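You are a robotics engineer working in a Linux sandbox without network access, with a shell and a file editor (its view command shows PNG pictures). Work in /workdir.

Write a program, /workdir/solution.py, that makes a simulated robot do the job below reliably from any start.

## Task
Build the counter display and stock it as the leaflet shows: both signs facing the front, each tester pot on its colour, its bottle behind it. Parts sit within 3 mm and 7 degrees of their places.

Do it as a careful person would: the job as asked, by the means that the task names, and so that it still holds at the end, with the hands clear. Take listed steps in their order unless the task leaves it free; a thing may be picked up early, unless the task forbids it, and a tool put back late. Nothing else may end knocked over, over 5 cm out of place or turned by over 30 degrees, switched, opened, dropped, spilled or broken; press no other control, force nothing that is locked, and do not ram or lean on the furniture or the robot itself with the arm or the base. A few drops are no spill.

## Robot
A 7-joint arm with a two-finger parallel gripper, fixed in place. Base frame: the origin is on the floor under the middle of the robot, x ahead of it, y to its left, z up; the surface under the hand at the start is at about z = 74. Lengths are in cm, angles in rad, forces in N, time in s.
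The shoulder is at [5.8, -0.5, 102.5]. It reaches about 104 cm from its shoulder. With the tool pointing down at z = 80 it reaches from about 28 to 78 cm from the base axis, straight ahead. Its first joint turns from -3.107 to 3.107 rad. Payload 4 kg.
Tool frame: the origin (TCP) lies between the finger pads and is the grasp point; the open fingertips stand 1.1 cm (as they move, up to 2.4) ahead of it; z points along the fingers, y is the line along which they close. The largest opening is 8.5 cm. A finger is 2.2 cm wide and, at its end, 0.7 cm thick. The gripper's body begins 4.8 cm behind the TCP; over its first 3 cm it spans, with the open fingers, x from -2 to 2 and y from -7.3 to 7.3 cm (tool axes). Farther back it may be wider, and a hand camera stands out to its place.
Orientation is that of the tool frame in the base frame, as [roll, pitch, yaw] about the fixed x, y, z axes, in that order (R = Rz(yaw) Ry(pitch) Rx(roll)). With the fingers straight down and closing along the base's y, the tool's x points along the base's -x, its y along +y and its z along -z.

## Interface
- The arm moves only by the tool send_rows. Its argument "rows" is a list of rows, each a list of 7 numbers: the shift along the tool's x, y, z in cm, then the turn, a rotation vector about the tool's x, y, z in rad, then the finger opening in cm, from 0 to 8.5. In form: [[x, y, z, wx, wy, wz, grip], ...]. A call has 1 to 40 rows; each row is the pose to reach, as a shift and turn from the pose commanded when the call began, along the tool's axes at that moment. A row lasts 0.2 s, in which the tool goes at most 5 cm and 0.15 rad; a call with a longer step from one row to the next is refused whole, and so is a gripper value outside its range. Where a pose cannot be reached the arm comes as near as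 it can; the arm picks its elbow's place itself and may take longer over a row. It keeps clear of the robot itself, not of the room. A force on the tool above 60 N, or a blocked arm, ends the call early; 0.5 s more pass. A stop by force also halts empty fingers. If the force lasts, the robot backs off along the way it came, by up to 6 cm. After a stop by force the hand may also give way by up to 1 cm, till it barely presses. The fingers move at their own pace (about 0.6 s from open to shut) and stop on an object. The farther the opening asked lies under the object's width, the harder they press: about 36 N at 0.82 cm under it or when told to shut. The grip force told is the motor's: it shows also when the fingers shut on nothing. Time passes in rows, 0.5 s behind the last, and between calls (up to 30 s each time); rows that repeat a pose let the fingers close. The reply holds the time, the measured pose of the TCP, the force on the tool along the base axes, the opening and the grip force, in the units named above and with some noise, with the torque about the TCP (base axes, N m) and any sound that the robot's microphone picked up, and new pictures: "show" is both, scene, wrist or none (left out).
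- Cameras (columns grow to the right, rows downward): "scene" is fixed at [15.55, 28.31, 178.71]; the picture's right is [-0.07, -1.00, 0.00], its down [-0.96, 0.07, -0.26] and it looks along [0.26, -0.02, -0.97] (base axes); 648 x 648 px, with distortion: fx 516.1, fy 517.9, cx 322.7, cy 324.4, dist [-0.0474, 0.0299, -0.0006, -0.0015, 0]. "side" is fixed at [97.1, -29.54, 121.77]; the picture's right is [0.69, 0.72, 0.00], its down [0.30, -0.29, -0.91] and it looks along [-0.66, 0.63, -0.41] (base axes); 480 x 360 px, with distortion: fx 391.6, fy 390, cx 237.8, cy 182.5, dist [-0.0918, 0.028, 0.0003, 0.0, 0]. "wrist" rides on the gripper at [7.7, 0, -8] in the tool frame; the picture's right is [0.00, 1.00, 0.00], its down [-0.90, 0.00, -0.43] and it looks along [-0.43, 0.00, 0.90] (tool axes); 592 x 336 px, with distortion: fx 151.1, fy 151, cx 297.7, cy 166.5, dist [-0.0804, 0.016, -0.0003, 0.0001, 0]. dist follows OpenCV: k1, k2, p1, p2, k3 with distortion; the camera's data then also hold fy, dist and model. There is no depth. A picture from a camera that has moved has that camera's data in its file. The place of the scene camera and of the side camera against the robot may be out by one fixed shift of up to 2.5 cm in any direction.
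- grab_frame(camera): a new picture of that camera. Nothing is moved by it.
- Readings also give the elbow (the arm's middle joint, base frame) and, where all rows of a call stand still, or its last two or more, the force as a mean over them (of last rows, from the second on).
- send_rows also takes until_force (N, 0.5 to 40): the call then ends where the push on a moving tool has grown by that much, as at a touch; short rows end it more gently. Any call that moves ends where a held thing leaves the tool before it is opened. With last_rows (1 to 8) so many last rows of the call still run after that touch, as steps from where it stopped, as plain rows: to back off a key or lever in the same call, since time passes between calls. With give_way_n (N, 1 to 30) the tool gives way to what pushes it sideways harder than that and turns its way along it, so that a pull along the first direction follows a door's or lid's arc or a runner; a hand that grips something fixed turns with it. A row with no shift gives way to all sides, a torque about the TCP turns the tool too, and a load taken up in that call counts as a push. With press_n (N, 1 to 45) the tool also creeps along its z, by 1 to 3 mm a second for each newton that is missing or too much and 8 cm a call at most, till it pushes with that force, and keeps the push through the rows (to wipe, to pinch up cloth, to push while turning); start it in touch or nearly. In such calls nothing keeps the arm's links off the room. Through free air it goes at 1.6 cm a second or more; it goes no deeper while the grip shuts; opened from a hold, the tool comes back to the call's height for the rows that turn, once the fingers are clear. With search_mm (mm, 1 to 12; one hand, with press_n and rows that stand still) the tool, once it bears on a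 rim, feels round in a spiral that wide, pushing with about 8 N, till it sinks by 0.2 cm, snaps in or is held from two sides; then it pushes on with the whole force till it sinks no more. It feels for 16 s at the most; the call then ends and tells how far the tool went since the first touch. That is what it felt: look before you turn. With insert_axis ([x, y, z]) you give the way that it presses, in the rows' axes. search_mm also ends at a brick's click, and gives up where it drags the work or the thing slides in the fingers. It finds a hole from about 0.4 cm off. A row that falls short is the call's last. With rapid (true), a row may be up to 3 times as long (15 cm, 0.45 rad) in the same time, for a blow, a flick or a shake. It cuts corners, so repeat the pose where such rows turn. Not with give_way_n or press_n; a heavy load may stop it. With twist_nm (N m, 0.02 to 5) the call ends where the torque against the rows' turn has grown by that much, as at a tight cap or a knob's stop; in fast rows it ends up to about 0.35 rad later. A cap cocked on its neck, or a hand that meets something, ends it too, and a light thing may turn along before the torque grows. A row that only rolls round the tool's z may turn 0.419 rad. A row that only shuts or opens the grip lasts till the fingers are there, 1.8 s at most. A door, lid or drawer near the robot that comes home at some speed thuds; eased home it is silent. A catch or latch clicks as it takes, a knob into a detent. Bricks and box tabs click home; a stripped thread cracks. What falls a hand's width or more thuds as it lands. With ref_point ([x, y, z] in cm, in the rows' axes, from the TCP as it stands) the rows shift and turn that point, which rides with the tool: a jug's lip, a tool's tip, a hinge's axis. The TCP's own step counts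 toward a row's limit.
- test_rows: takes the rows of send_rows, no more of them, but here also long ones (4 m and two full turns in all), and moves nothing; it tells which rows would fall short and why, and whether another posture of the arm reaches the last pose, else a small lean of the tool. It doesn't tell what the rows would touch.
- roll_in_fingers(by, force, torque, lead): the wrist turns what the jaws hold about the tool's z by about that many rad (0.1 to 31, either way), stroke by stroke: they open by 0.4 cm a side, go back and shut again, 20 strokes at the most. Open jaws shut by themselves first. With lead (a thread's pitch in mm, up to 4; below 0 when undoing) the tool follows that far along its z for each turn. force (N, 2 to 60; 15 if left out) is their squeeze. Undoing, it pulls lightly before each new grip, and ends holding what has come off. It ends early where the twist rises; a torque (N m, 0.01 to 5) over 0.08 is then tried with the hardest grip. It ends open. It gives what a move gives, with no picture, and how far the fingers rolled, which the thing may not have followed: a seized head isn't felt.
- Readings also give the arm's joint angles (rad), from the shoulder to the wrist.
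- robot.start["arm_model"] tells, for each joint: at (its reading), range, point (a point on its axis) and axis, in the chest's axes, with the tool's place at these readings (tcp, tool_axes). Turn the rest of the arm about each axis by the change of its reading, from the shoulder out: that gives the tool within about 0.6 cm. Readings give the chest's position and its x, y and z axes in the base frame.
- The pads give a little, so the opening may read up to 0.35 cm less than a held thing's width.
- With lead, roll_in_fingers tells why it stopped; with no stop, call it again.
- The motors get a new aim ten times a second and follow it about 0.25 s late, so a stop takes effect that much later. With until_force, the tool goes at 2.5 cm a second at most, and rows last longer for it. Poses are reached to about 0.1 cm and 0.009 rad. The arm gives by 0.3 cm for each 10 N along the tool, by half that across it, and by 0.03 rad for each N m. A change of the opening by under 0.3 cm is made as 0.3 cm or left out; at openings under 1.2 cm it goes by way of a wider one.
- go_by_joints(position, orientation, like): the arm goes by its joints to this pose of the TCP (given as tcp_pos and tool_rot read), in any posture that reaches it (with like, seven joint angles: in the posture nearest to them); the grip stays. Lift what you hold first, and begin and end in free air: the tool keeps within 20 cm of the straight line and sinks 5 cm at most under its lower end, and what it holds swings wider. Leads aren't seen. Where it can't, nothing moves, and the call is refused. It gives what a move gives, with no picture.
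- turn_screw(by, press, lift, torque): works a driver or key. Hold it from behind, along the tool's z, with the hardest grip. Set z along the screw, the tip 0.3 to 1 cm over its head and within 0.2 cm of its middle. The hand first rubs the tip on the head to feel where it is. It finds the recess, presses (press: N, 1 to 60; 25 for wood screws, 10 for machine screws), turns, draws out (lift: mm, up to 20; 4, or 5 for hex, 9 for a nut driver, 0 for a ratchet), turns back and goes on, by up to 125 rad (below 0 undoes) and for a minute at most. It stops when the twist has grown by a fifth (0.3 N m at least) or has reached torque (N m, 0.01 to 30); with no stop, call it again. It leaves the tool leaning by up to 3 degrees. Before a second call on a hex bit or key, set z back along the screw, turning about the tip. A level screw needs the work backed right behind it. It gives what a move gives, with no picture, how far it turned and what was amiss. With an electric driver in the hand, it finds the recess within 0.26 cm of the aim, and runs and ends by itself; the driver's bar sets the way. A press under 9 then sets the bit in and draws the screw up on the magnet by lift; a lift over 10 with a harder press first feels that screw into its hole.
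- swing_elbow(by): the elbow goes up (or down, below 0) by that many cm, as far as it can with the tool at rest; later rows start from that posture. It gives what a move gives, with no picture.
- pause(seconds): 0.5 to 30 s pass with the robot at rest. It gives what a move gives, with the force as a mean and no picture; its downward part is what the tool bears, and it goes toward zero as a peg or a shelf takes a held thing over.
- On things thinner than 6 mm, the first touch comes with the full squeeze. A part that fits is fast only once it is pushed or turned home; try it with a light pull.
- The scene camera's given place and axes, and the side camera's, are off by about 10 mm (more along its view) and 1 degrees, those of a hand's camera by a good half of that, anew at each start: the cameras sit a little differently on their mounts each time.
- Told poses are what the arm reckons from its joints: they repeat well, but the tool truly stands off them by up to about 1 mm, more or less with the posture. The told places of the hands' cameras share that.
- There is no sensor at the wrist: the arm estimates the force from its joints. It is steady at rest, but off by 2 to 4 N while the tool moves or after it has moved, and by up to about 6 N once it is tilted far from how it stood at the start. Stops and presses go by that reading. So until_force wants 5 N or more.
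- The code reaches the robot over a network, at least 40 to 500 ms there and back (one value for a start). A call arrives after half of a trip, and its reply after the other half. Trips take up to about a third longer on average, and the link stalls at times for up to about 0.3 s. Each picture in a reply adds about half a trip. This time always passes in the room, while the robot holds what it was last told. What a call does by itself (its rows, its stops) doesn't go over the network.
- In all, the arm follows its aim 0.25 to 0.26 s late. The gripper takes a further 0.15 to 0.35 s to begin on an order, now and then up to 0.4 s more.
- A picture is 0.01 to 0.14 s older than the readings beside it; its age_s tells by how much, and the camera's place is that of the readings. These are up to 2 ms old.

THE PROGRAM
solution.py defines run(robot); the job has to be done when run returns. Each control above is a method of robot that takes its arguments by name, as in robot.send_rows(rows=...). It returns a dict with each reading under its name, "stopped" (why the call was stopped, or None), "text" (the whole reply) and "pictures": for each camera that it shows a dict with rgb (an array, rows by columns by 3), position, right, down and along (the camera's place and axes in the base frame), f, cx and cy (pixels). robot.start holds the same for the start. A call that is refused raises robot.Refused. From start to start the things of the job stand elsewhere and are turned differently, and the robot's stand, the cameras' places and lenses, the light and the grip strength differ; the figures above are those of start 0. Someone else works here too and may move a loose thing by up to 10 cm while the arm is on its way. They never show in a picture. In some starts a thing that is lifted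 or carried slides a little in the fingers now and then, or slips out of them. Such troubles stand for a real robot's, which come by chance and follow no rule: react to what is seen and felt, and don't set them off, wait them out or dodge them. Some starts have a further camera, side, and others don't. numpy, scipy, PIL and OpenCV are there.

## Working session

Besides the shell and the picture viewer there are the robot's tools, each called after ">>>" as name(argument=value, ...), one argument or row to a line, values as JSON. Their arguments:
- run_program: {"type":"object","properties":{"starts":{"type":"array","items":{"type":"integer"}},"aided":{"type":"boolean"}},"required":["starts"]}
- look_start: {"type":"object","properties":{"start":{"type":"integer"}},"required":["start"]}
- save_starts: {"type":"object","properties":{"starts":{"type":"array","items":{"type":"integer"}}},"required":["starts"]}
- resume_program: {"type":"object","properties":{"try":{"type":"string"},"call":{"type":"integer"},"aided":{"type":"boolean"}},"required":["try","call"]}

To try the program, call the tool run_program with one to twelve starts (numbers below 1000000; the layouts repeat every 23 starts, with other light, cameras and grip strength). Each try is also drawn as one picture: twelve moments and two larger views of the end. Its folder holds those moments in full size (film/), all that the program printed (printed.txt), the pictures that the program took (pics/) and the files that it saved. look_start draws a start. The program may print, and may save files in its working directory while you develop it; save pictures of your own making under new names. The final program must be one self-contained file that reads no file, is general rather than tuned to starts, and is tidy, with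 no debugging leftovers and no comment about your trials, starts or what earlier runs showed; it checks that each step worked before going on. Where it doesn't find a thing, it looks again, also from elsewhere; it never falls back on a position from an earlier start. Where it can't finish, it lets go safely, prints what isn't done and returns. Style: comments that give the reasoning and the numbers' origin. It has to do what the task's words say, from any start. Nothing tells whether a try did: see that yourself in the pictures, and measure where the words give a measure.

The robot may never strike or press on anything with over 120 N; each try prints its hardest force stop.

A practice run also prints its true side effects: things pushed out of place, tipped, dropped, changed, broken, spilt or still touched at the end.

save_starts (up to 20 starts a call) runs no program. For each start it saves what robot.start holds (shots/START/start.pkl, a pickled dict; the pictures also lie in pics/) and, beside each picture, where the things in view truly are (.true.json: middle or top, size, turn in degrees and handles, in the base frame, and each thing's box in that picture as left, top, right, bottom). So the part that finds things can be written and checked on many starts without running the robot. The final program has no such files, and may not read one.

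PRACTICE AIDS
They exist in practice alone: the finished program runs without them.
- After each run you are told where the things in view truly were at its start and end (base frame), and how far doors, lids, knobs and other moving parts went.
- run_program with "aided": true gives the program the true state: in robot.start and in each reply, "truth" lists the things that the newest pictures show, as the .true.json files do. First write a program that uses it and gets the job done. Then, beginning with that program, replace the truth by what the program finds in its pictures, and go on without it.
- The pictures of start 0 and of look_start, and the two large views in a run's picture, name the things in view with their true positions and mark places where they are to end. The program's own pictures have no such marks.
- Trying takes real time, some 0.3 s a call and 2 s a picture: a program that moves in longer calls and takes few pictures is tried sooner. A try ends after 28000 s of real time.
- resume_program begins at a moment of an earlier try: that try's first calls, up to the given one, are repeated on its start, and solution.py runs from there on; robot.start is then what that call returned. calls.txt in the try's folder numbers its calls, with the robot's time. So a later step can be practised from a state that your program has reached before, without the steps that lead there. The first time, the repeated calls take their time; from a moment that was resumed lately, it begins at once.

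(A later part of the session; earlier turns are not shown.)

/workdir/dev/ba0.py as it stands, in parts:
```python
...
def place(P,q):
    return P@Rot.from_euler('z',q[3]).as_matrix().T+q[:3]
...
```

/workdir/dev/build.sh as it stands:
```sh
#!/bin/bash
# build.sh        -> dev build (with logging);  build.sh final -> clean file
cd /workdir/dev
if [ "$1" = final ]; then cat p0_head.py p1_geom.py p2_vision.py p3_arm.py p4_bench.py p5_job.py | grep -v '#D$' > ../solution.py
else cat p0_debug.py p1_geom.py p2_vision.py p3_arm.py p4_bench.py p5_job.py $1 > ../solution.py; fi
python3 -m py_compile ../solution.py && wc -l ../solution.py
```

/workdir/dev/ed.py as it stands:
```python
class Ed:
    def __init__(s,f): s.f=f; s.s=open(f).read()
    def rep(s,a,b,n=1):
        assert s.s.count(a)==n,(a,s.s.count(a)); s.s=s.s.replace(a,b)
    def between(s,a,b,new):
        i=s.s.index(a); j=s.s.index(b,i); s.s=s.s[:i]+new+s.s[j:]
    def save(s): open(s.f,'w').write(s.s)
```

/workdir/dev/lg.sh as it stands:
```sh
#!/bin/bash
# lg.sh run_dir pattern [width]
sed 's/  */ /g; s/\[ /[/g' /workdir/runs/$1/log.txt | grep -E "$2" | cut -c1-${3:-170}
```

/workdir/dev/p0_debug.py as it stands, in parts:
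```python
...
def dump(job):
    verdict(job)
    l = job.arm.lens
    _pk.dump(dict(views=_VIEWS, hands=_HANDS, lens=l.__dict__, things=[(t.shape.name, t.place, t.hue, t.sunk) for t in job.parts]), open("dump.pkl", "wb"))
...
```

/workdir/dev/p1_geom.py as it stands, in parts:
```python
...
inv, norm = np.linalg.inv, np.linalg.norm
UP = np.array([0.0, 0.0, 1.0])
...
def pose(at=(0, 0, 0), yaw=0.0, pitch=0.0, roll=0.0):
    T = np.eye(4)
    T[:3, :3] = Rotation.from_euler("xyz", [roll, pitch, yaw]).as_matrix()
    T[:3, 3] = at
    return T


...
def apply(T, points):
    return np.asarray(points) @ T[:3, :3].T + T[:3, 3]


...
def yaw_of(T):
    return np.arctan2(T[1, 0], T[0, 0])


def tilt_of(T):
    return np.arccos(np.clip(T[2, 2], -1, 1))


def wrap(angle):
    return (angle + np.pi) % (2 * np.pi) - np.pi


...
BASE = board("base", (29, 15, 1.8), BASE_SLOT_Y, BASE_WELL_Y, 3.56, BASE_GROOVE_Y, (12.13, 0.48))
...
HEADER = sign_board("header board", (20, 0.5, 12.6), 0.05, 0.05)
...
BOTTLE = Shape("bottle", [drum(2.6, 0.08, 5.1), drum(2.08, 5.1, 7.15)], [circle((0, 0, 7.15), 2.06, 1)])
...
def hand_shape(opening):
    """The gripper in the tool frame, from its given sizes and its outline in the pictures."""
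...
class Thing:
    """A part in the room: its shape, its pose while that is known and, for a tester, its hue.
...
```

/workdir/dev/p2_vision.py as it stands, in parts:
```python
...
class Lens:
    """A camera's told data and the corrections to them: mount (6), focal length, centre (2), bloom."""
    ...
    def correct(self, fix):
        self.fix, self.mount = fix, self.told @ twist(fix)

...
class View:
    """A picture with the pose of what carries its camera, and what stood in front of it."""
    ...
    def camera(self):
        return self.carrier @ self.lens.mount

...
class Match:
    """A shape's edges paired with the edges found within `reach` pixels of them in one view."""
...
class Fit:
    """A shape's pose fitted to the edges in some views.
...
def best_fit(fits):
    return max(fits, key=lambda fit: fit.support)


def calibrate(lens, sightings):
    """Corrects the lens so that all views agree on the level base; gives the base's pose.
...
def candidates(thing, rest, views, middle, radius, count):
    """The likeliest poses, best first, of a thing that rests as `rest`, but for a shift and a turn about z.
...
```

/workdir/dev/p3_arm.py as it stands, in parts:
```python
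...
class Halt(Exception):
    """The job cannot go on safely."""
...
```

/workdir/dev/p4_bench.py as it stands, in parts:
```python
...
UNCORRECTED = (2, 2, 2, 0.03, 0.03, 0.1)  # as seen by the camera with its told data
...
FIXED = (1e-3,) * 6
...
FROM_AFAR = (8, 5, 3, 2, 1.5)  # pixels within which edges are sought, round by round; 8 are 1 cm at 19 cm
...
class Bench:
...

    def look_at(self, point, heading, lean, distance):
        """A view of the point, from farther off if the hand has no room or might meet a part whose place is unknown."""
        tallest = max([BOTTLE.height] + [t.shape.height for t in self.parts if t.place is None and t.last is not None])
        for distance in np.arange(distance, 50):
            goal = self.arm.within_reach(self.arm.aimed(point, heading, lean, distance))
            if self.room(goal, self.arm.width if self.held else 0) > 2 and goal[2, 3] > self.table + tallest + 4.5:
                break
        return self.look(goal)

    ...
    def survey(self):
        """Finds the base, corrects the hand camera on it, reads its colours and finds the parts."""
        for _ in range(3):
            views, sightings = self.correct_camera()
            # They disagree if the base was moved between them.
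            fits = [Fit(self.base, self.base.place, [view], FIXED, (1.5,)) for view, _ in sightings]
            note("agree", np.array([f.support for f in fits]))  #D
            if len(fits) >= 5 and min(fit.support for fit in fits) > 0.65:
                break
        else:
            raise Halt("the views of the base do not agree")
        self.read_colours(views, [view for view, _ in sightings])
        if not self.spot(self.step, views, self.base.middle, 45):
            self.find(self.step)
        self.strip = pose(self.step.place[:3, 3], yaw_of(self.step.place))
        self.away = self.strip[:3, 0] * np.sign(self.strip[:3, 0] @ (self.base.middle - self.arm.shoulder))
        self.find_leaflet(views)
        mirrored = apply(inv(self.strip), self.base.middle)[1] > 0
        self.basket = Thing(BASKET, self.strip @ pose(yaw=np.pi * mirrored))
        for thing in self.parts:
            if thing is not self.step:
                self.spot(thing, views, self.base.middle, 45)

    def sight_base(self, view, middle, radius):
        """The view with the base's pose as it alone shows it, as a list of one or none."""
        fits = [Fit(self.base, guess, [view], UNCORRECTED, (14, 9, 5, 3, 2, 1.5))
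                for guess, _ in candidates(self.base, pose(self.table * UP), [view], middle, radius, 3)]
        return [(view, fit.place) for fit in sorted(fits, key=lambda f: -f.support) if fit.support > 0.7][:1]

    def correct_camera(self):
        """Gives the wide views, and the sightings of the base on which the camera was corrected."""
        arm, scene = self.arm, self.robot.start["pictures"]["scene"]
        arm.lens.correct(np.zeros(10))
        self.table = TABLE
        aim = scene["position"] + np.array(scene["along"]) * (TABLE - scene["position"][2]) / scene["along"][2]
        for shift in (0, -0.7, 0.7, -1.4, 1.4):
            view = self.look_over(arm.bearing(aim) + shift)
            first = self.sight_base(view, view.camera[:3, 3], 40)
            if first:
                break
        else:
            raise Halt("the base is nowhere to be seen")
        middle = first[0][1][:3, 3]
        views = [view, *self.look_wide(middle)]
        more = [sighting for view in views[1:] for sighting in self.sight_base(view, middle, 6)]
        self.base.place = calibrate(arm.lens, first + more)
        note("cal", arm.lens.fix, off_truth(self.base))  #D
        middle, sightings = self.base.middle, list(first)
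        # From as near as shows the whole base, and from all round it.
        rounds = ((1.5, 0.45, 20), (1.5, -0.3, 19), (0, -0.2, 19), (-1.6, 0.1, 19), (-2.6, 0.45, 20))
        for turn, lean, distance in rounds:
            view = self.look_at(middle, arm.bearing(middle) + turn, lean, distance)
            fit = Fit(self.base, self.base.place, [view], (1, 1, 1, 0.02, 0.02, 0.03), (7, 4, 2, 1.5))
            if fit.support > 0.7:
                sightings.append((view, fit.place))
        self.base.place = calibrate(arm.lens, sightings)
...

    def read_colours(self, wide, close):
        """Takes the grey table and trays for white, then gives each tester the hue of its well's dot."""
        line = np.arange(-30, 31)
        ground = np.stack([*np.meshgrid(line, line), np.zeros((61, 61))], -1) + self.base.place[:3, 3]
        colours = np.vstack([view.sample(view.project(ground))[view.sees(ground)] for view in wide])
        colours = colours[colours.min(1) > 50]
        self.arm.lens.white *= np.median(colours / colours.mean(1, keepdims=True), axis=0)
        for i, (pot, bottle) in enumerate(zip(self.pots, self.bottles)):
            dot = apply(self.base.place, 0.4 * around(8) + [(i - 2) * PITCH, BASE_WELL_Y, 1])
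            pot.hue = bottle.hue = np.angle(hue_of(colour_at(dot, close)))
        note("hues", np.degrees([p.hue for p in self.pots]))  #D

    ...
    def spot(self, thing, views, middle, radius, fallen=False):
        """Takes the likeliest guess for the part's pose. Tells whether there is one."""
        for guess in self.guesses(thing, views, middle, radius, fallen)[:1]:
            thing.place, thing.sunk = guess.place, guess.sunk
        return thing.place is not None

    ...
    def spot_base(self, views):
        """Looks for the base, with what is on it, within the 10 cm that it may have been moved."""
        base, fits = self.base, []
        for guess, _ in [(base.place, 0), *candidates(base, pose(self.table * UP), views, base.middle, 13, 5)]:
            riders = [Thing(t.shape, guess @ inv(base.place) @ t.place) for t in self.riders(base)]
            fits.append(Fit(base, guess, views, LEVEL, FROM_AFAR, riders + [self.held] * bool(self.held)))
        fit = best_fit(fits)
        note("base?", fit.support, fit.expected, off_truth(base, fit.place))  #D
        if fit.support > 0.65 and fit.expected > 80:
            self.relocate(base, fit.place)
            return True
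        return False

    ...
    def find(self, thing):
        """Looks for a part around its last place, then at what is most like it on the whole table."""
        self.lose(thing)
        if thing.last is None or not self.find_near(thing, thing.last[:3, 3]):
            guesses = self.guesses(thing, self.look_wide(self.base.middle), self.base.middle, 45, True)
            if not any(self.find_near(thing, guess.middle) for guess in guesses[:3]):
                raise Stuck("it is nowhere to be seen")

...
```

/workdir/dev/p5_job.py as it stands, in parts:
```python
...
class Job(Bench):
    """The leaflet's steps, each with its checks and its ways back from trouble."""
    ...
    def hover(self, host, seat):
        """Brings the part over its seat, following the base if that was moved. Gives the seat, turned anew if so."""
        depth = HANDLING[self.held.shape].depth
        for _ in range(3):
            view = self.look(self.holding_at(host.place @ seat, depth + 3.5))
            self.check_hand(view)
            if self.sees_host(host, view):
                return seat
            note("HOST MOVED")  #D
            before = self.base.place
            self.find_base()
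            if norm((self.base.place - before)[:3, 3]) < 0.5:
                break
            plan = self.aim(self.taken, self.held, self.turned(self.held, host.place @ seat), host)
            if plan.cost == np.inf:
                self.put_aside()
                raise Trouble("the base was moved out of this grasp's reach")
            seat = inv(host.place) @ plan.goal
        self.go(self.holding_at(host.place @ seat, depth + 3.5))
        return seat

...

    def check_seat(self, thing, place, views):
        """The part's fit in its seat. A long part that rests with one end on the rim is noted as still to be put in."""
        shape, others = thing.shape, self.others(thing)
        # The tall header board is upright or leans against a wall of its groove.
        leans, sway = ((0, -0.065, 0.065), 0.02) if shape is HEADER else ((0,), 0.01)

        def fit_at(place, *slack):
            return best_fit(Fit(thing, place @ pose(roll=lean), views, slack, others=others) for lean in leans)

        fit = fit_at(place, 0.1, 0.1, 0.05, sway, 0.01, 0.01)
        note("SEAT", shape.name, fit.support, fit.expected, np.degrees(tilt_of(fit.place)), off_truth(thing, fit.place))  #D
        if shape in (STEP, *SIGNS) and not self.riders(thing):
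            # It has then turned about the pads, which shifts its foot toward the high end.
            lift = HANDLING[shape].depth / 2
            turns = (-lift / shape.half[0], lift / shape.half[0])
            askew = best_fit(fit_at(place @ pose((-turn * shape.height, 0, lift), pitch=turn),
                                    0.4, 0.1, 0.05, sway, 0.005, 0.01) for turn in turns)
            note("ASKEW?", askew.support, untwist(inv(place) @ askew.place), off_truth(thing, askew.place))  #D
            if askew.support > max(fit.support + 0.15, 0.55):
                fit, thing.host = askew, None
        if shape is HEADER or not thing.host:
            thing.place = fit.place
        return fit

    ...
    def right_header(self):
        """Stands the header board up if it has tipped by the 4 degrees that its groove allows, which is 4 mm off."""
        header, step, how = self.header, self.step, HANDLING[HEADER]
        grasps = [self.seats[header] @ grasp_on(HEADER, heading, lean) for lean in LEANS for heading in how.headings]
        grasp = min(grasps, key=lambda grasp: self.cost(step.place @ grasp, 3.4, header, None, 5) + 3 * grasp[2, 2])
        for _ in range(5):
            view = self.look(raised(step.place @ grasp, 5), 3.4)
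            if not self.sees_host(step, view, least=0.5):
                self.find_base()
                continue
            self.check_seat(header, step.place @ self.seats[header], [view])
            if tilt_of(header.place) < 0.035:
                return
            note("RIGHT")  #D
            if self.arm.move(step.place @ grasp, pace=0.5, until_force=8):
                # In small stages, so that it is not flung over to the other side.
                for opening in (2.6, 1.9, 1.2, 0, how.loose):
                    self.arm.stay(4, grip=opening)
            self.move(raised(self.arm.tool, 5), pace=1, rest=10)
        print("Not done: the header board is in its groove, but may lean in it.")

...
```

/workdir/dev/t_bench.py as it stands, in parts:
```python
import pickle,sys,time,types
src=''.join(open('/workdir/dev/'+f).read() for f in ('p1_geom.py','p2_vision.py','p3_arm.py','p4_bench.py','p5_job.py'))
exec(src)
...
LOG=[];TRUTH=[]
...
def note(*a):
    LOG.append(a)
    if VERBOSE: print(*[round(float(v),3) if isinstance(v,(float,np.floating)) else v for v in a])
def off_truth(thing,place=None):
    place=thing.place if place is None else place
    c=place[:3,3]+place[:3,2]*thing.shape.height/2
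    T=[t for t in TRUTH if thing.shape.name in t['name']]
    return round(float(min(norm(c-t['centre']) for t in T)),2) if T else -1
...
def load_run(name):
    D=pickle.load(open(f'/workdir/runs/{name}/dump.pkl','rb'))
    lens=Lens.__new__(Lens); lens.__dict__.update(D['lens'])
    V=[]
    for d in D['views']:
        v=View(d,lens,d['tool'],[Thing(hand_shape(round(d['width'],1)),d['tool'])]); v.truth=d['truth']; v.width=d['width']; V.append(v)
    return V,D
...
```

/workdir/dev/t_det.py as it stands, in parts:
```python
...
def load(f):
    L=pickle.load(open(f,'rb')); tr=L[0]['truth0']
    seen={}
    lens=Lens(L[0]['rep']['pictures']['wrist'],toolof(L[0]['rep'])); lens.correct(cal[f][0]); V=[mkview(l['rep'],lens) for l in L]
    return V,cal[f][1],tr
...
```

View /tmp/a.png

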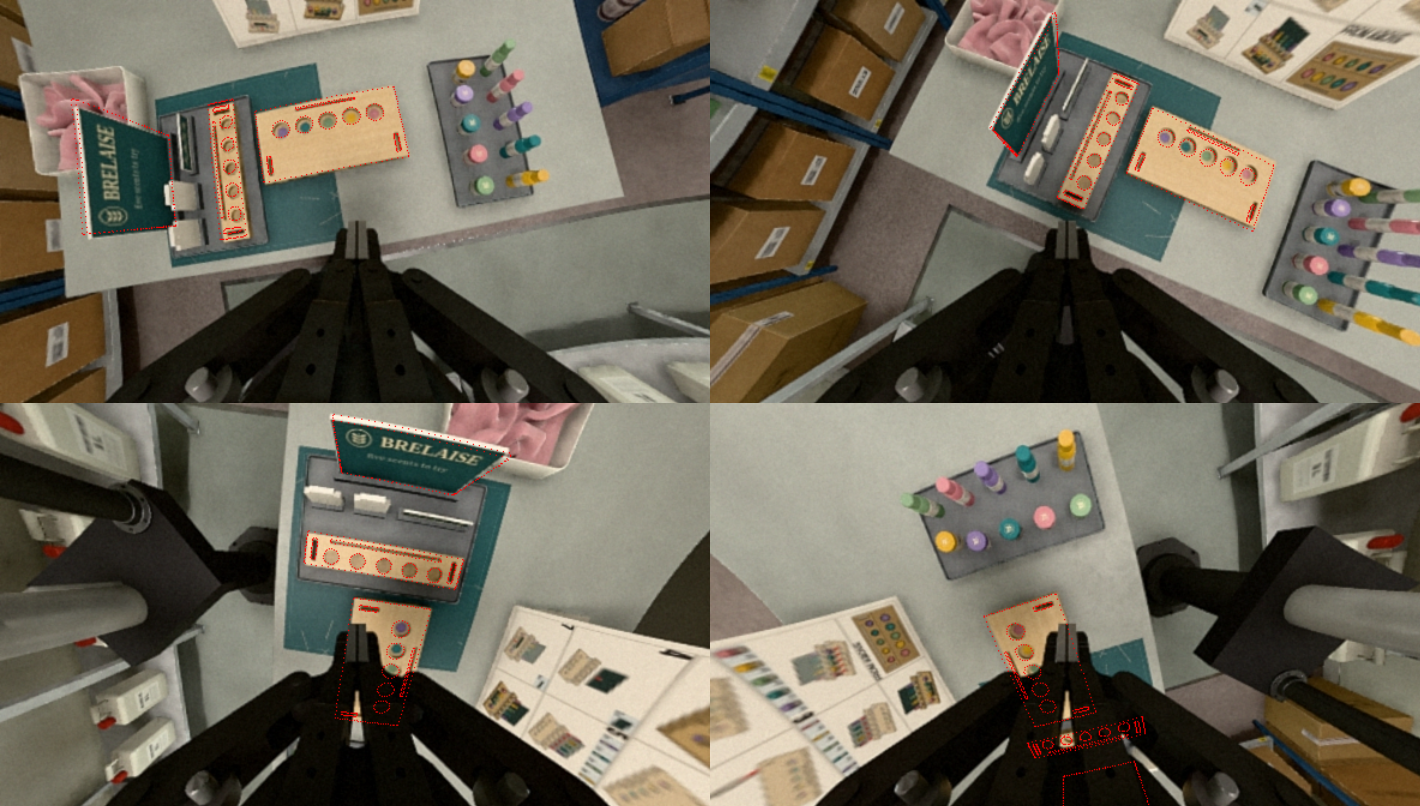

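```bash
cd /workdir/dev; export OMP_NUM_THREADS=1; ./lg.sh 029_start120 'rows|view' 230 | sed -n 1,14p | sed 's/ F .* q / q /' | paste - - | cut -c1-110 | tail -3; cat > t_x.py <<'EOF'
from t_bench import *
V,D=load_run('029_start120'); lens=V[0].lens; fix=lens.fix.copy()
base=pose((50.1,37.4,74.0),np.radians(136))
S=[(V[i],Fit(Thing(BASE),base,[V[i]],UNCORRECTED,FROM_AFAR).place) for i in range(10)]
print('yaws',[round(np.degrees(yaw_of(p)),2) for v,p in S])
keep=[(Match(v,Thing(BASE),p,2)) for v,p in S]
for name,idx in (('used',[0,5,6,7,8,9]),('no5',[0,6,7,8,9]),('no9',[0,5,6,7,8]),('no6',[0,5,7,8,9]),('all',range(10))):
    lens.correct(fix.copy()); b=calibrate(lens,[S[i] for i in idx])
    print(name,lens.fix,(b-base)[:3,3],round(np.degrees(yaw_of(b)),2)); print('    ',np.round([Fit(Thing(BASE),b,[v],FIXED,(1.5,)).support for v in V[:10]],2))
EOF
python3 t_x.py; sed -n 1,45p p2_vision.py
```

```text
 [23s] rows 16 [33.61 43.62 99.89] q [0.6 0.6 -0.5 1.3 0.1 1.3 1.5] 	 view 4
 [29s] rows 11 [48.14 39.66 86.15] q [0.9 0.9 -0.1 1.1 0.5 1.3 1. ] 	 view 5
 [32s] rows 12 [53.49 32.6 86.19] q [0.2 0.9 -0.5 1.2 0.1 1.1 1.6] 	 view 6
yaws [np.float64(137.14), np.float64(137.09), np.float64(137.01), np.float64(136.98), np.float64(137.07), np.float64(137.15), np.float64(137.02), np.float64(137.18), np.float64(137.24), np.float64(137.33)]
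used [-0.116  0.185  0.234  0.004 -0.002 -0.011 -0.001 -1.718 -0.938  0.057] [-0.003 -0.013 -0.171] 137.27
     [0.93 0.25 0.47 0.24 0.42 0.77 0.92 0.91 0.96 0.89]
no5 [-0.016  0.191  0.205  0.004 -0.006 -0.009  0.002 -1.7   -0.955  0.05 ] [-0.022 -0.007 -0.2  ] 137.14
     [0.93 0.3  0.5  0.26 0.45 0.56 0.94 0.95 0.93 0.9 ]
no9 [-0.121  0.213  0.249  0.003  0.002 -0.01  -0.003 -1.05  -0.65   0.053] [ 0.018 -0.028 -0.12 ] 137.21
     [0.93 0.17 0.47 0.25 0.37 0.87 0.92 0.88 0.96 0.68]
no6 [-0.099  0.197  0.203  0.002 -0.003 -0.005 -0.001 -1.33  -0.738  0.061] [-0.013  0.007 -0.132] 136.98
     [0.93 0.3  0.52 0.23 0.48 0.8  0.73 0.91 0.94 0.92]
all [ 0.048  0.115  0.153  0.003 -0.014  0.008  0.004 -1.745 -1.236  0.044] [-0.017  0.001 -0.173] 135.92
     [0.93 0.95 0.7  0.93 0.76 0.71 0.89 0.9  0.9  0.87]


# ---------------------------------------------------------------- seeing

class Lens:
    """A camera's told data and the corrections to them: mount (6), focal length, centre (2), bloom."""

    def __init__(self, picture, carrier):
        told = np.eye(4)
        told[:3] = np.stack([picture[k] for k in ("right", "down", "along", "position")], 1)
        self.told = inv(carrier) @ twist(untwist(told))
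        self.focal = np.array([picture["f"], picture.get("fy", picture["f"])])
        self.centre = np.array([picture["cx"], picture["cy"]])
        self.dist = picture.get("dist", np.zeros(5))
        self.white = np.ones(3)
        self.correct(np.zeros(10))

    def correct(self, fix):
        self.fix, self.mount = fix, self.told @ twist(fix)

    def project(self, points):
        """Pixels of points in the camera's frame; what is behind or far aside lands off the picture."""
        depth = np.maximum(points[..., 2], 1e-3)
        x, y = np.clip(points[..., 0] / depth, -3, 3), np.clip(points[..., 1] / depth, -3, 3)
        k1, k2, p1, p2, k3 = self.dist
        rr = x * x + y * y
        gain = 1 + rr * (k1 + rr * (k2 + rr * k3))
        bent = np.stack([x * gain + 2 * p1 * x * y + p2 * (rr + 2 * x * x),
                         y * gain + p1 * (rr + 2 * y * y) + 2 * p2 * x * y], -1)
        return bent * self.focal * (1 + self.fix[6]) + self.centre + self.fix[7:9]


class View:
    """A picture with the pose of what carries its camera, and what stood in front of it."""

    def __init__(self, picture, lens, carrier, screens):
        self.rgb, self.lens, self.carrier, self.screens = picture["rgb"].astype(np.float32), lens, carrier, screens

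    @property
    def camera(self):
        return self.carrier @ self.lens.mount

    def project(self, points):
        return self.lens.project(apply(inv(self.camera), points))
```

```bash
cd /workdir/dev; export OMP_NUM_THREADS=1; cat > t_cal2.py <<'EOF'
from t_bench import *
import glob,json,os
def true_base(start,V):
    for v in V[:3]:
        for t in v.truth or []:
            if 'base' in t['name']: return t
    for f in glob.glob(f'/workdir/shots/{start%23}/pics/*.true.json'):
        J=json.load(open(f)); J=J if isinstance(J,list) else J.get('things',J)
        for t in J:
            if 'base' in t['name']: return t
runs=[r.split('/')[-2] for r in sorted(glob.glob('/workdir/runs/0[12]*/dump.pkl'))]
seen={}
for r in runs: seen[int(r.split('start')[1])]=r
runs=list(seen.values())[int(sys.argv[1])::2]; out={}
for run in runs:
    try:
        V,D=load_run(run); start=int(run.split('start')[1]); t=true_base(start,V); lens=V[0].lens
        if len(V)<30 or V[4].carrier[2,3]<97 or V[5].carrier[2,3]>92: continue
        base=pose(np.array(t['centre'])-[0,0,.9],np.radians(t['yaw'])); fix=lens.fix.copy()
        F=[Fit(Thing(BASE),base,[V[i]],UNCORRECTED,FROM_AFAR) for i in range(10)]
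        S=[(V[i],f.place) if f.support>.7 else None for i,f in enumerate(F)]
        out[run]=dict(base=base,views=[dict(rgb=V[i].rgb.astype(np.uint8),tool=V[i].carrier,width=V[i].width) for i in range(10)],seen=[s and s[1] for s in S],lens=dict(lens.__dict__),
            late=[dict(rgb=v.rgb.astype(np.uint8),tool=v.carrier,width=v.width) for v in V[10:27] if v.carrier[2,3]<87 and norm((v.carrier[:3,3]-base[:3,3])[:2])<16][:6])
    except Exception as e: print(run,'ERR',repr(e)[:80])
pickle.dump(out,open(f'/tmp/cal{sys.argv[1]}.pkl','wb')); print(len(out))
EOF
(python3 t_cal2.py 0 & python3 t_cal2.py 1; wait); cat > t_cal3.py <<'EOF'
from t_bench import *
R=pickle.load(open(f'/tmp/cal{sys.argv[1]}.pkl','rb')); res={}
for run,r in R.items():
    lens=Lens.__new__(Lens); lens.__dict__.update(r['lens']); fix=lens.fix.copy(); base=r['base']
    mk=lambda d: View(d,lens,d['tool'],[Thing(hand_shape(round(d['width'],1)),d['tool'])])
    V=[mk(d) for d in r['views']]; L=[mk(d) for d in r['late']]; row=[]
    for idx in ([0,5,6,7,8,9],range(10)):
        lens.correct(fix.copy()); b=calibrate(lens,[(V[i],r['seen'][i]) for i in idx if r['seen'][i] is not None])
        sup=[Fit(Thing(BASE),b,[V[i]],FIXED,(1.5,)).support for i in idx if r['seen'][i] is not None]
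        e=[Fit(Thing(BASE),base,[v],(0.5,0.5,0.05,0.003,0.003,0.03)) for v in L]
        # the error of a hole under the hand, as the late views measure it
        err=[norm(apply(f.place@inv(base),np.r_[v.carrier[:2,3],75.8])[:2]-v.carrier[:2,3]) for f,v in zip(e,L) if f.support>.6]
        yaw=[np.degrees(wrap(yaw_of(f.place)-yaw_of(base))) for f in e if f.support>.6]
        row+=[np.degrees(wrap(yaw_of(b)-yaw_of(base))),(b-base)[2,3],min(sup),np.median(err) if err else np.nan,np.median(yaw) if yaw else np.nan]
    res[run]=row
pickle.dump(res,open(f'/tmp/calres{sys.argv[1]}.pkl','wb'))
EOF
(timeout 500 python3 t_cal3.py 0 & timeout 500 python3 t_cal3.py 1; wait); python3 - <<'EOF'
import pickle,numpy as np
R={**pickle.load(open('/tmp/calres0.pkl','rb')),**pickle.load(open('/tmp/calres1.pkl','rb'))}; A=np.array(list(R.values())); np.set_printoptions(precision=2,suppress=True,linewidth=200)
print(len(A),'cols: yaw z minsup holeerr lateyaw | same with all views'); print('rms',np.sqrt(np.nanmean(A**2,0))); print('mean',np.nanmean(A,0)); print('max',np.nanmax(abs(A),0)); print('min',np.nanmin(A,0))
for k,a in R.items():
    if max(abs(a[0]),abs(a[5]))>.5 or a[7]<.66: print(k,np.array(a))
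EOF
```

```text
28bash: 13087 Killed                     python3 t_cal2.py 1
Traceback (most recent call last):
  File "/workdir/dev/t_cal3.py", line 2, in <module>
    R=pickle.load(open(f'/tmp/cal{sys.argv[1]}.pkl','rb')); res={}
                  ~~~~^^^^^^^^^^^^^^^^^^^^^^^^^^^^^^^^^^^
FileNotFoundError: [Errno 2] No such file or directory: '/tmp/cal1.pkl'
Traceback (most recent call last):
  File "<stdin>", line 2, in <module>
FileNotFoundError: [Errno 2] No such file or directory: '/tmp/calres1.pkl'
```

```bash
cd /workdir/dev; export OMP_NUM_THREADS=1; sed -i "s/V,D=load_run(run); start/V=D=None; V,D=load_run(run); start/" t_cal2.py; sed -i "s/for d in D\['views'\]:/for d in D['views'][:int(os.environ.get('NV',9999))]:/; s/^import pickle,sys,time,types/import pickle,sys,time,types,os/" t_bench.py; NV=40 python3 t_cal2.py 1; timeout 450 python3 t_cal3.py 1; cat > t_cal4.py <<'EOF'
import pickle,numpy as np
R={**pickle.load(open('/tmp/calres0.pkl','rb')),**pickle.load(open('/tmp/calres1.pkl','rb'))}; A=np.array(list(R.values())); np.set_printoptions(precision=2,suppress=True,linewidth=200)
print(len(A),'cols: yaw z minsup holeerr lateyaw | same with all views'); print('rms',np.sqrt(np.nanmean(A**2,0))); print('mean',np.nanmean(A,0)); print('max',np.nanmax(abs(A),0)); print('min',np.nanmin(A,0))
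for k,a in R.items():
    if max(abs(a[0]),abs(a[5]))>.6 or a[7]<.66: print(k,np.array(a))
EOF
python3 t_cal4.py
```

```text
27
55 cols: yaw z minsup holeerr lateyaw | same with all views
rms [0.35 0.05 0.92 0.1  0.34 0.31 0.05 0.9  0.1  0.32]
mean [ 0.05 -0.03  0.92  0.09  0.03 -0.06 -0.03  0.9   0.09 -0.07]
max [1.27 0.17 0.97 0.28 1.24 0.51 0.17 0.94 0.27 0.57]
min [-0.7  -0.17  0.77  0.03 -0.47 -0.51 -0.17  0.7   0.04 -0.57]
029_start120 [ 1.27 -0.17  0.77  0.08  1.24 -0.08 -0.17  0.7   0.11  0.02]
019_start29 [-0.7  -0.06  0.9    nan   nan -0.4  -0.05  0.9    nan   nan]
```

```bash
cd /workdir/dev; export OMP_NUM_THREADS=1; ./lg.sh 029_start125 '^cal|agree' 110; ./lg.sh 029_start125 'SEAT header|ASKEW|RIGHT|base\?' 110 | tail -7; for s in 116 121 122 123 124 125 126 127 128; do ./lg.sh 029_start$s 'base\?' 30 | tr '\n' ' '; done; echo; cat > t_x.py <<'EOF'
from t_bench import *
import t_bench
V,D=load_run('029_start125'); lens=V[0].lens; lens.correct(np.zeros(10))
st=pickle.load(open('/workdir/shots/10/start.pkl','rb')); job=Job(types.SimpleNamespace(start=st)); job.arm.lens=lens
first=job.sight_base(V[0],V[0].camera[:3,3],40); mid=first[0][1][:3,3]
more=[s for v in V[1:5] for s in job.sight_base(v,mid,6)]
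print([(p[:3,3].round(1),round(np.degrees(yaw_of(p)))) for v,p in first+more])
ls=t_bench.least_squares
def spy(*a,**k):
    r=ls(*a,**k); print(r.status,r.nfev,round(r.cost,1),r.x.round(3)); return r
t_bench.least_squares=spy
calibrate(lens,first+more)
EOF
NV=12 python3 t_x.py
```

```text
cal [-0.62 1.303 -0.068 0.007 0.005 0.007 -0. 0.09 -0.198 0.114] 
cal 3 [0. 0. 0. 0. 0. 0. 0. 0. 0. 0.] 
agree [0.86 0.047 0.086]
cal [-0.222 1.225 -0.998 0.003 0.002 0.015 -0.001 0.07 0.323 0.092] 
cal 5 [-0.611 0.847 -1.847 0.003 0.003 0.012 0.002 -1.028 -1.165 0.167] 
agree [0.898 0.944 0.969 0.988 0.985]
ASKEW? 0.499 [-0.449 -0.052 0.489 -0.004 0.049 -0.008] 
ASKEW? 0.857 [-0.094 -0.08 0.389 0.002 0.066 0.01 ] 
SEAT header board 0.567 78 3.49 
ASKEW? 0.749 [0.926 -0.121 0.524 -0.055 -0.05 0.004] 
RIGHT
SEAT header board 0.498 79 0.803 
ASKEW? 0.533 [-0.436 -0.003 0.491 -0.009 0.05 -0.002] 
base? 0.906 64  base? 0.929 62  base? 0.816 38  base? 0.804 62  base? 0.866 223  base? 0.949 129  base? 0.925 129  base? 0.921 130  base? 0.967 130  base? 0.923 130  base? 0.936 129  base? 0.932 137  base? 0.978 74  base? 0.743 78  base? 0.783 71  base? 0.907 105  base? 0.929 130  base? 0.961 130  
[(array([47.6, 35.1, 72.3]), 27), (array([47.5, 34.3, 72.5]), 27), (array([47.2, 35.8, 72.4]), 27)]
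2 6 77.4 [-0.604  1.262 -0.097  0.007  0.005  0.007 -0.001  0.247 -0.172  0.186 -1.059  0.12   0.053 -0.007]
2 10 35.2 [-0.621  1.302 -0.07   0.007  0.005  0.007 -0.     0.09  -0.192  0.115 -1.146  0.088  0.003 -0.008]
```

```bash
cd /workdir/dev; export OMP_NUM_THREADS=1; cat > /tmp/e.py <<'EOF'
from ed import Ed
e=Ed('p4_bench.py')
e.between('    def look_at(self, point','        for distance in np.arange(distance, 50):','''    def look_at(self, point, heading, lean, distance, tallest=None):
        """A view of the point, from farther off if the hand has no room or might meet a part whose place is unknown."""
        tallest = tallest or max([BOTTLE.height] + [t.shape.height for t in self.parts if t.place is None])
''')
e.between('        for _ in range(3):\n            views, sightings','        if not self.spot(self.step, views','''        for _ in range(3):
            views, close = self.correct_camera()
            # They disagree if the base was moved between them; one spoilt view does no harm.
            supports = [Fit(self.base, self.base.place, [view], FIXED, (1.5,)).support for view in views + close]
            note("agree", np.array(supports))  #D
            if sorted(supports)[1] > 0.6:
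                break
        else:
            raise Halt("the views of the base do not agree")
        self.read_colours(views, close)
''')
e.rep('''                self.spot(thing, views, self.base.middle, 45)

    def sight_base(self, view, middle, radius):
        """The view with the base's pose as it alone shows it, as a list of one or none."""
        fits = [Fit(self.base, guess, [view], UNCORRECTED, (14, 9, 5, 3, 2, 1.5))
                for guess, _ in candidates(self.base, pose(self.table * UP), [view], middle, radius, 3)]
        return [(view, fit.place) for fit in sorted(fits, key=lambda f: -f.support) if fit.support > 0.7][:1]
''','''                self.spot(thing, views, self.base.middle, 45)
        if self.header.place is None:  # the hand may go low only once the tallest part's place is known
            self.find(self.header)

    def sight_base(self, view, middle, radius, guesses=()):
        """The view with the base's pose as it alone shows it, as a list of one or none."""
        found = candidates(self.base, pose(self.table * UP), [view], middle, radius, 3)
        fits = [Fit(self.base, guess, [view], UNCORRECTED, (14, 9, 5, 3, 2, 1.5))
                for guess in [*guesses, *(place for place, _ in found)]]
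        return [(view, fit.place) for fit in sorted(fits, key=lambda f: -f.support) if fit.support > 0.7][:1]
''')
e.rep('"""Gives the wide views, and the sightings of the base on which the camera was corrected."""','''"""Gives the wide and the close views of the base on which the camera was corrected.

        Both are needed: only the close ones tell the camera's height from the table's, and only the wide ones,
        with the base far to one side, tell a turn of the camera from a turn of the base.
        """''')
e.between('        middle, sightings = self.base.middle, list(first)','    def read_colours','''        # From as near as shows the whole base, and from all round it. The header board stands 30 cm or more aside.
        middle, bearing = self.base.middle, arm.bearing(self.base.middle)
        close = [self.look_at(middle, bearing + turn, lean, distance, BOTTLE.height) for turn, lean, distance in
                 ((1.5, 0.45, 20), (1.5, -0.3, 19), (0, -0.2, 19), (-1.6, 0.1, 19), (-2.6, 0.45, 20))]
        for _ in range(2):  # the first round may lose views, as the height can still be 2 cm off
            sightings = [seen for view in views + close for seen in self.sight_base(view, middle, 3, [self.base.place])]
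            if sightings:
                self.base.place = calibrate(arm.lens, sightings)
            note("cal", len(sightings), arm.lens.fix, off_truth(self.base))  #D
        self.table = self.base.place[2, 3]
        return views, close

''')
e.rep('        if fit.support > 0.65 and fit.expected > 80:\n','        if fit.support > 0.65 and fit.expected > 55:  # fully stocked, it shows about 60 edge points in one view\n')
e.save()
e=Ed('p5_job.py')
e.between('    def check_seat(self','        note("SEAT"','''    def fit_seated(self, thing, place, views, slide=0.1, dip=0.01):
        """The part's fit in its hole. The tall header board is upright there, or leans against a wall of it."""
        leans, sway = ((0, -0.065, 0.065), 0.02) if thing.shape is HEADER else ((0,), 0.01)
        slack, others = (slide, 0.1, 0.05, sway, dip, 0.01), self.others(thing)
        return best_fit(Fit(thing, place @ pose(roll=lean), views, slack, others=others) for lean in leans)

    def check_seat(self, thing, place, views):
        """The part's fit in its seat. A long part that rests with one end on the rim is noted as still to be put in."""
        shape, fit = thing.shape, self.fit_seated(thing, place, views)
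''')
e.rep('''            askew = best_fit(fit_at(place @ pose((-turn * shape.height, 0, lift), pitch=turn),
                                    0.4, 0.1, 0.05, sway, 0.005, 0.01) for turn in turns)
''','''            askew = best_fit(self.fit_seated(thing, place @ pose((-turn * shape.height, 0, lift), pitch=turn),
                                             views, 0.4, 0.005) for turn in turns)
''')
e.rep('            self.check_seat(header, step.place @ self.seats[header], [view])\n','            header.place = self.fit_seated(header, step.place @ self.seats[header], [view]).place\n            note("LEAN", np.degrees(tilt_of(header.place)))  #D\n')
e.save()
EOF
PYTHONPATH=. python3 /tmp/e.py; cat > t_sv.py <<'EOF'
from t_bench import *
import t_bench
R=pickle.load(open(f'/tmp/cal{sys.argv[1]}.pkl','rb')); bad=0; A=[]
items=list(R.items())
if sys.argv[1]=='0':
    V,D=load_run('029_start125'); items=[('125',dict(base=pose((46.7,34.5,74),np.radians(26)),lens=dict(V[0].lens.__dict__),views=[dict(rgb=v.rgb,tool=v.carrier,width=v.width) for v in V[:10]]))]+items
items.sort(key=lambda kv: not ('125' in kv[0] or '120' in kv[0]))
st=pickle.load(open('/workdir/shots/10/start.pkl','rb')); t0=time.time(); n=0
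for run,r in items:
    if time.time()-t0>480: break
    lens=Lens.__new__(Lens); lens.__dict__.update(r['lens']); lens.white=np.ones(3)
    V=[View(d,lens,d['tool'],[Thing(hand_shape(round(d['width'],1)),d['tool'])]) for d in r['views']]
    job=Job(types.SimpleNamespace(start=st)); job.arm.lens=lens; it=iter(V); job.look=lambda *a,**k: next(it); LOG.clear(); n+=1
    try: job.survey(); miss=[t.shape.name for t in job.parts if t.place is None]
    except (StopIteration,RuntimeError): print(run,'needs more views',[l for l in LOG if l[0]=='agree']); continue
    ag=[l[1] for l in LOG if l[0]=='agree'][0]; yaw=np.degrees(wrap(yaw_of(job.base.place)-yaw_of(r['base']))); A.append((abs(yaw),np.sort(ag)[1],abs(job.table-74)))
    if miss or abs(yaw)>.6 or np.sort(ag)[1]<.8 or n<2: print(run,miss,round(yaw,2),ag.round(2),flush=True)
A=np.array(A); print(n,'runs; max yaw %.2f, least 2nd support %.2f, max z %.2f'%(A[:,0].max(),A[:,1].min(),A[:,2].max()))
EOF
(NV=12 timeout 570 python3 t_sv.py 0 & NV=12 timeout 570 python3 t_sv.py 1; wait)
```

```text
029_start125 [] 0.15 [0.89 0.9  0.83 0.89 0.95 0.96 0.97 0.99 0.99 0.97]
125 [] 0.15 [0.89 0.9  0.83 0.89 0.95 0.96 0.97 0.99 0.99 0.97]
029_start120 [] -0.08 [0.93 0.95 0.7  0.93 0.76 0.71 0.89 0.9  0.9  0.87]
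11 runs; max yaw 0.43, least 2nd support 0.86, max z 0.08
11 runs; max yaw 0.48, least 2nd support 0.71, max z 0.17
```

```bash
cd /workdir/dev
./build.sh; awk 'length>120 && !/#D$/{print FILENAME": "FNR": "length}' p4_bench.py p5_job.py
```

```text
1866 ../solution.py
```

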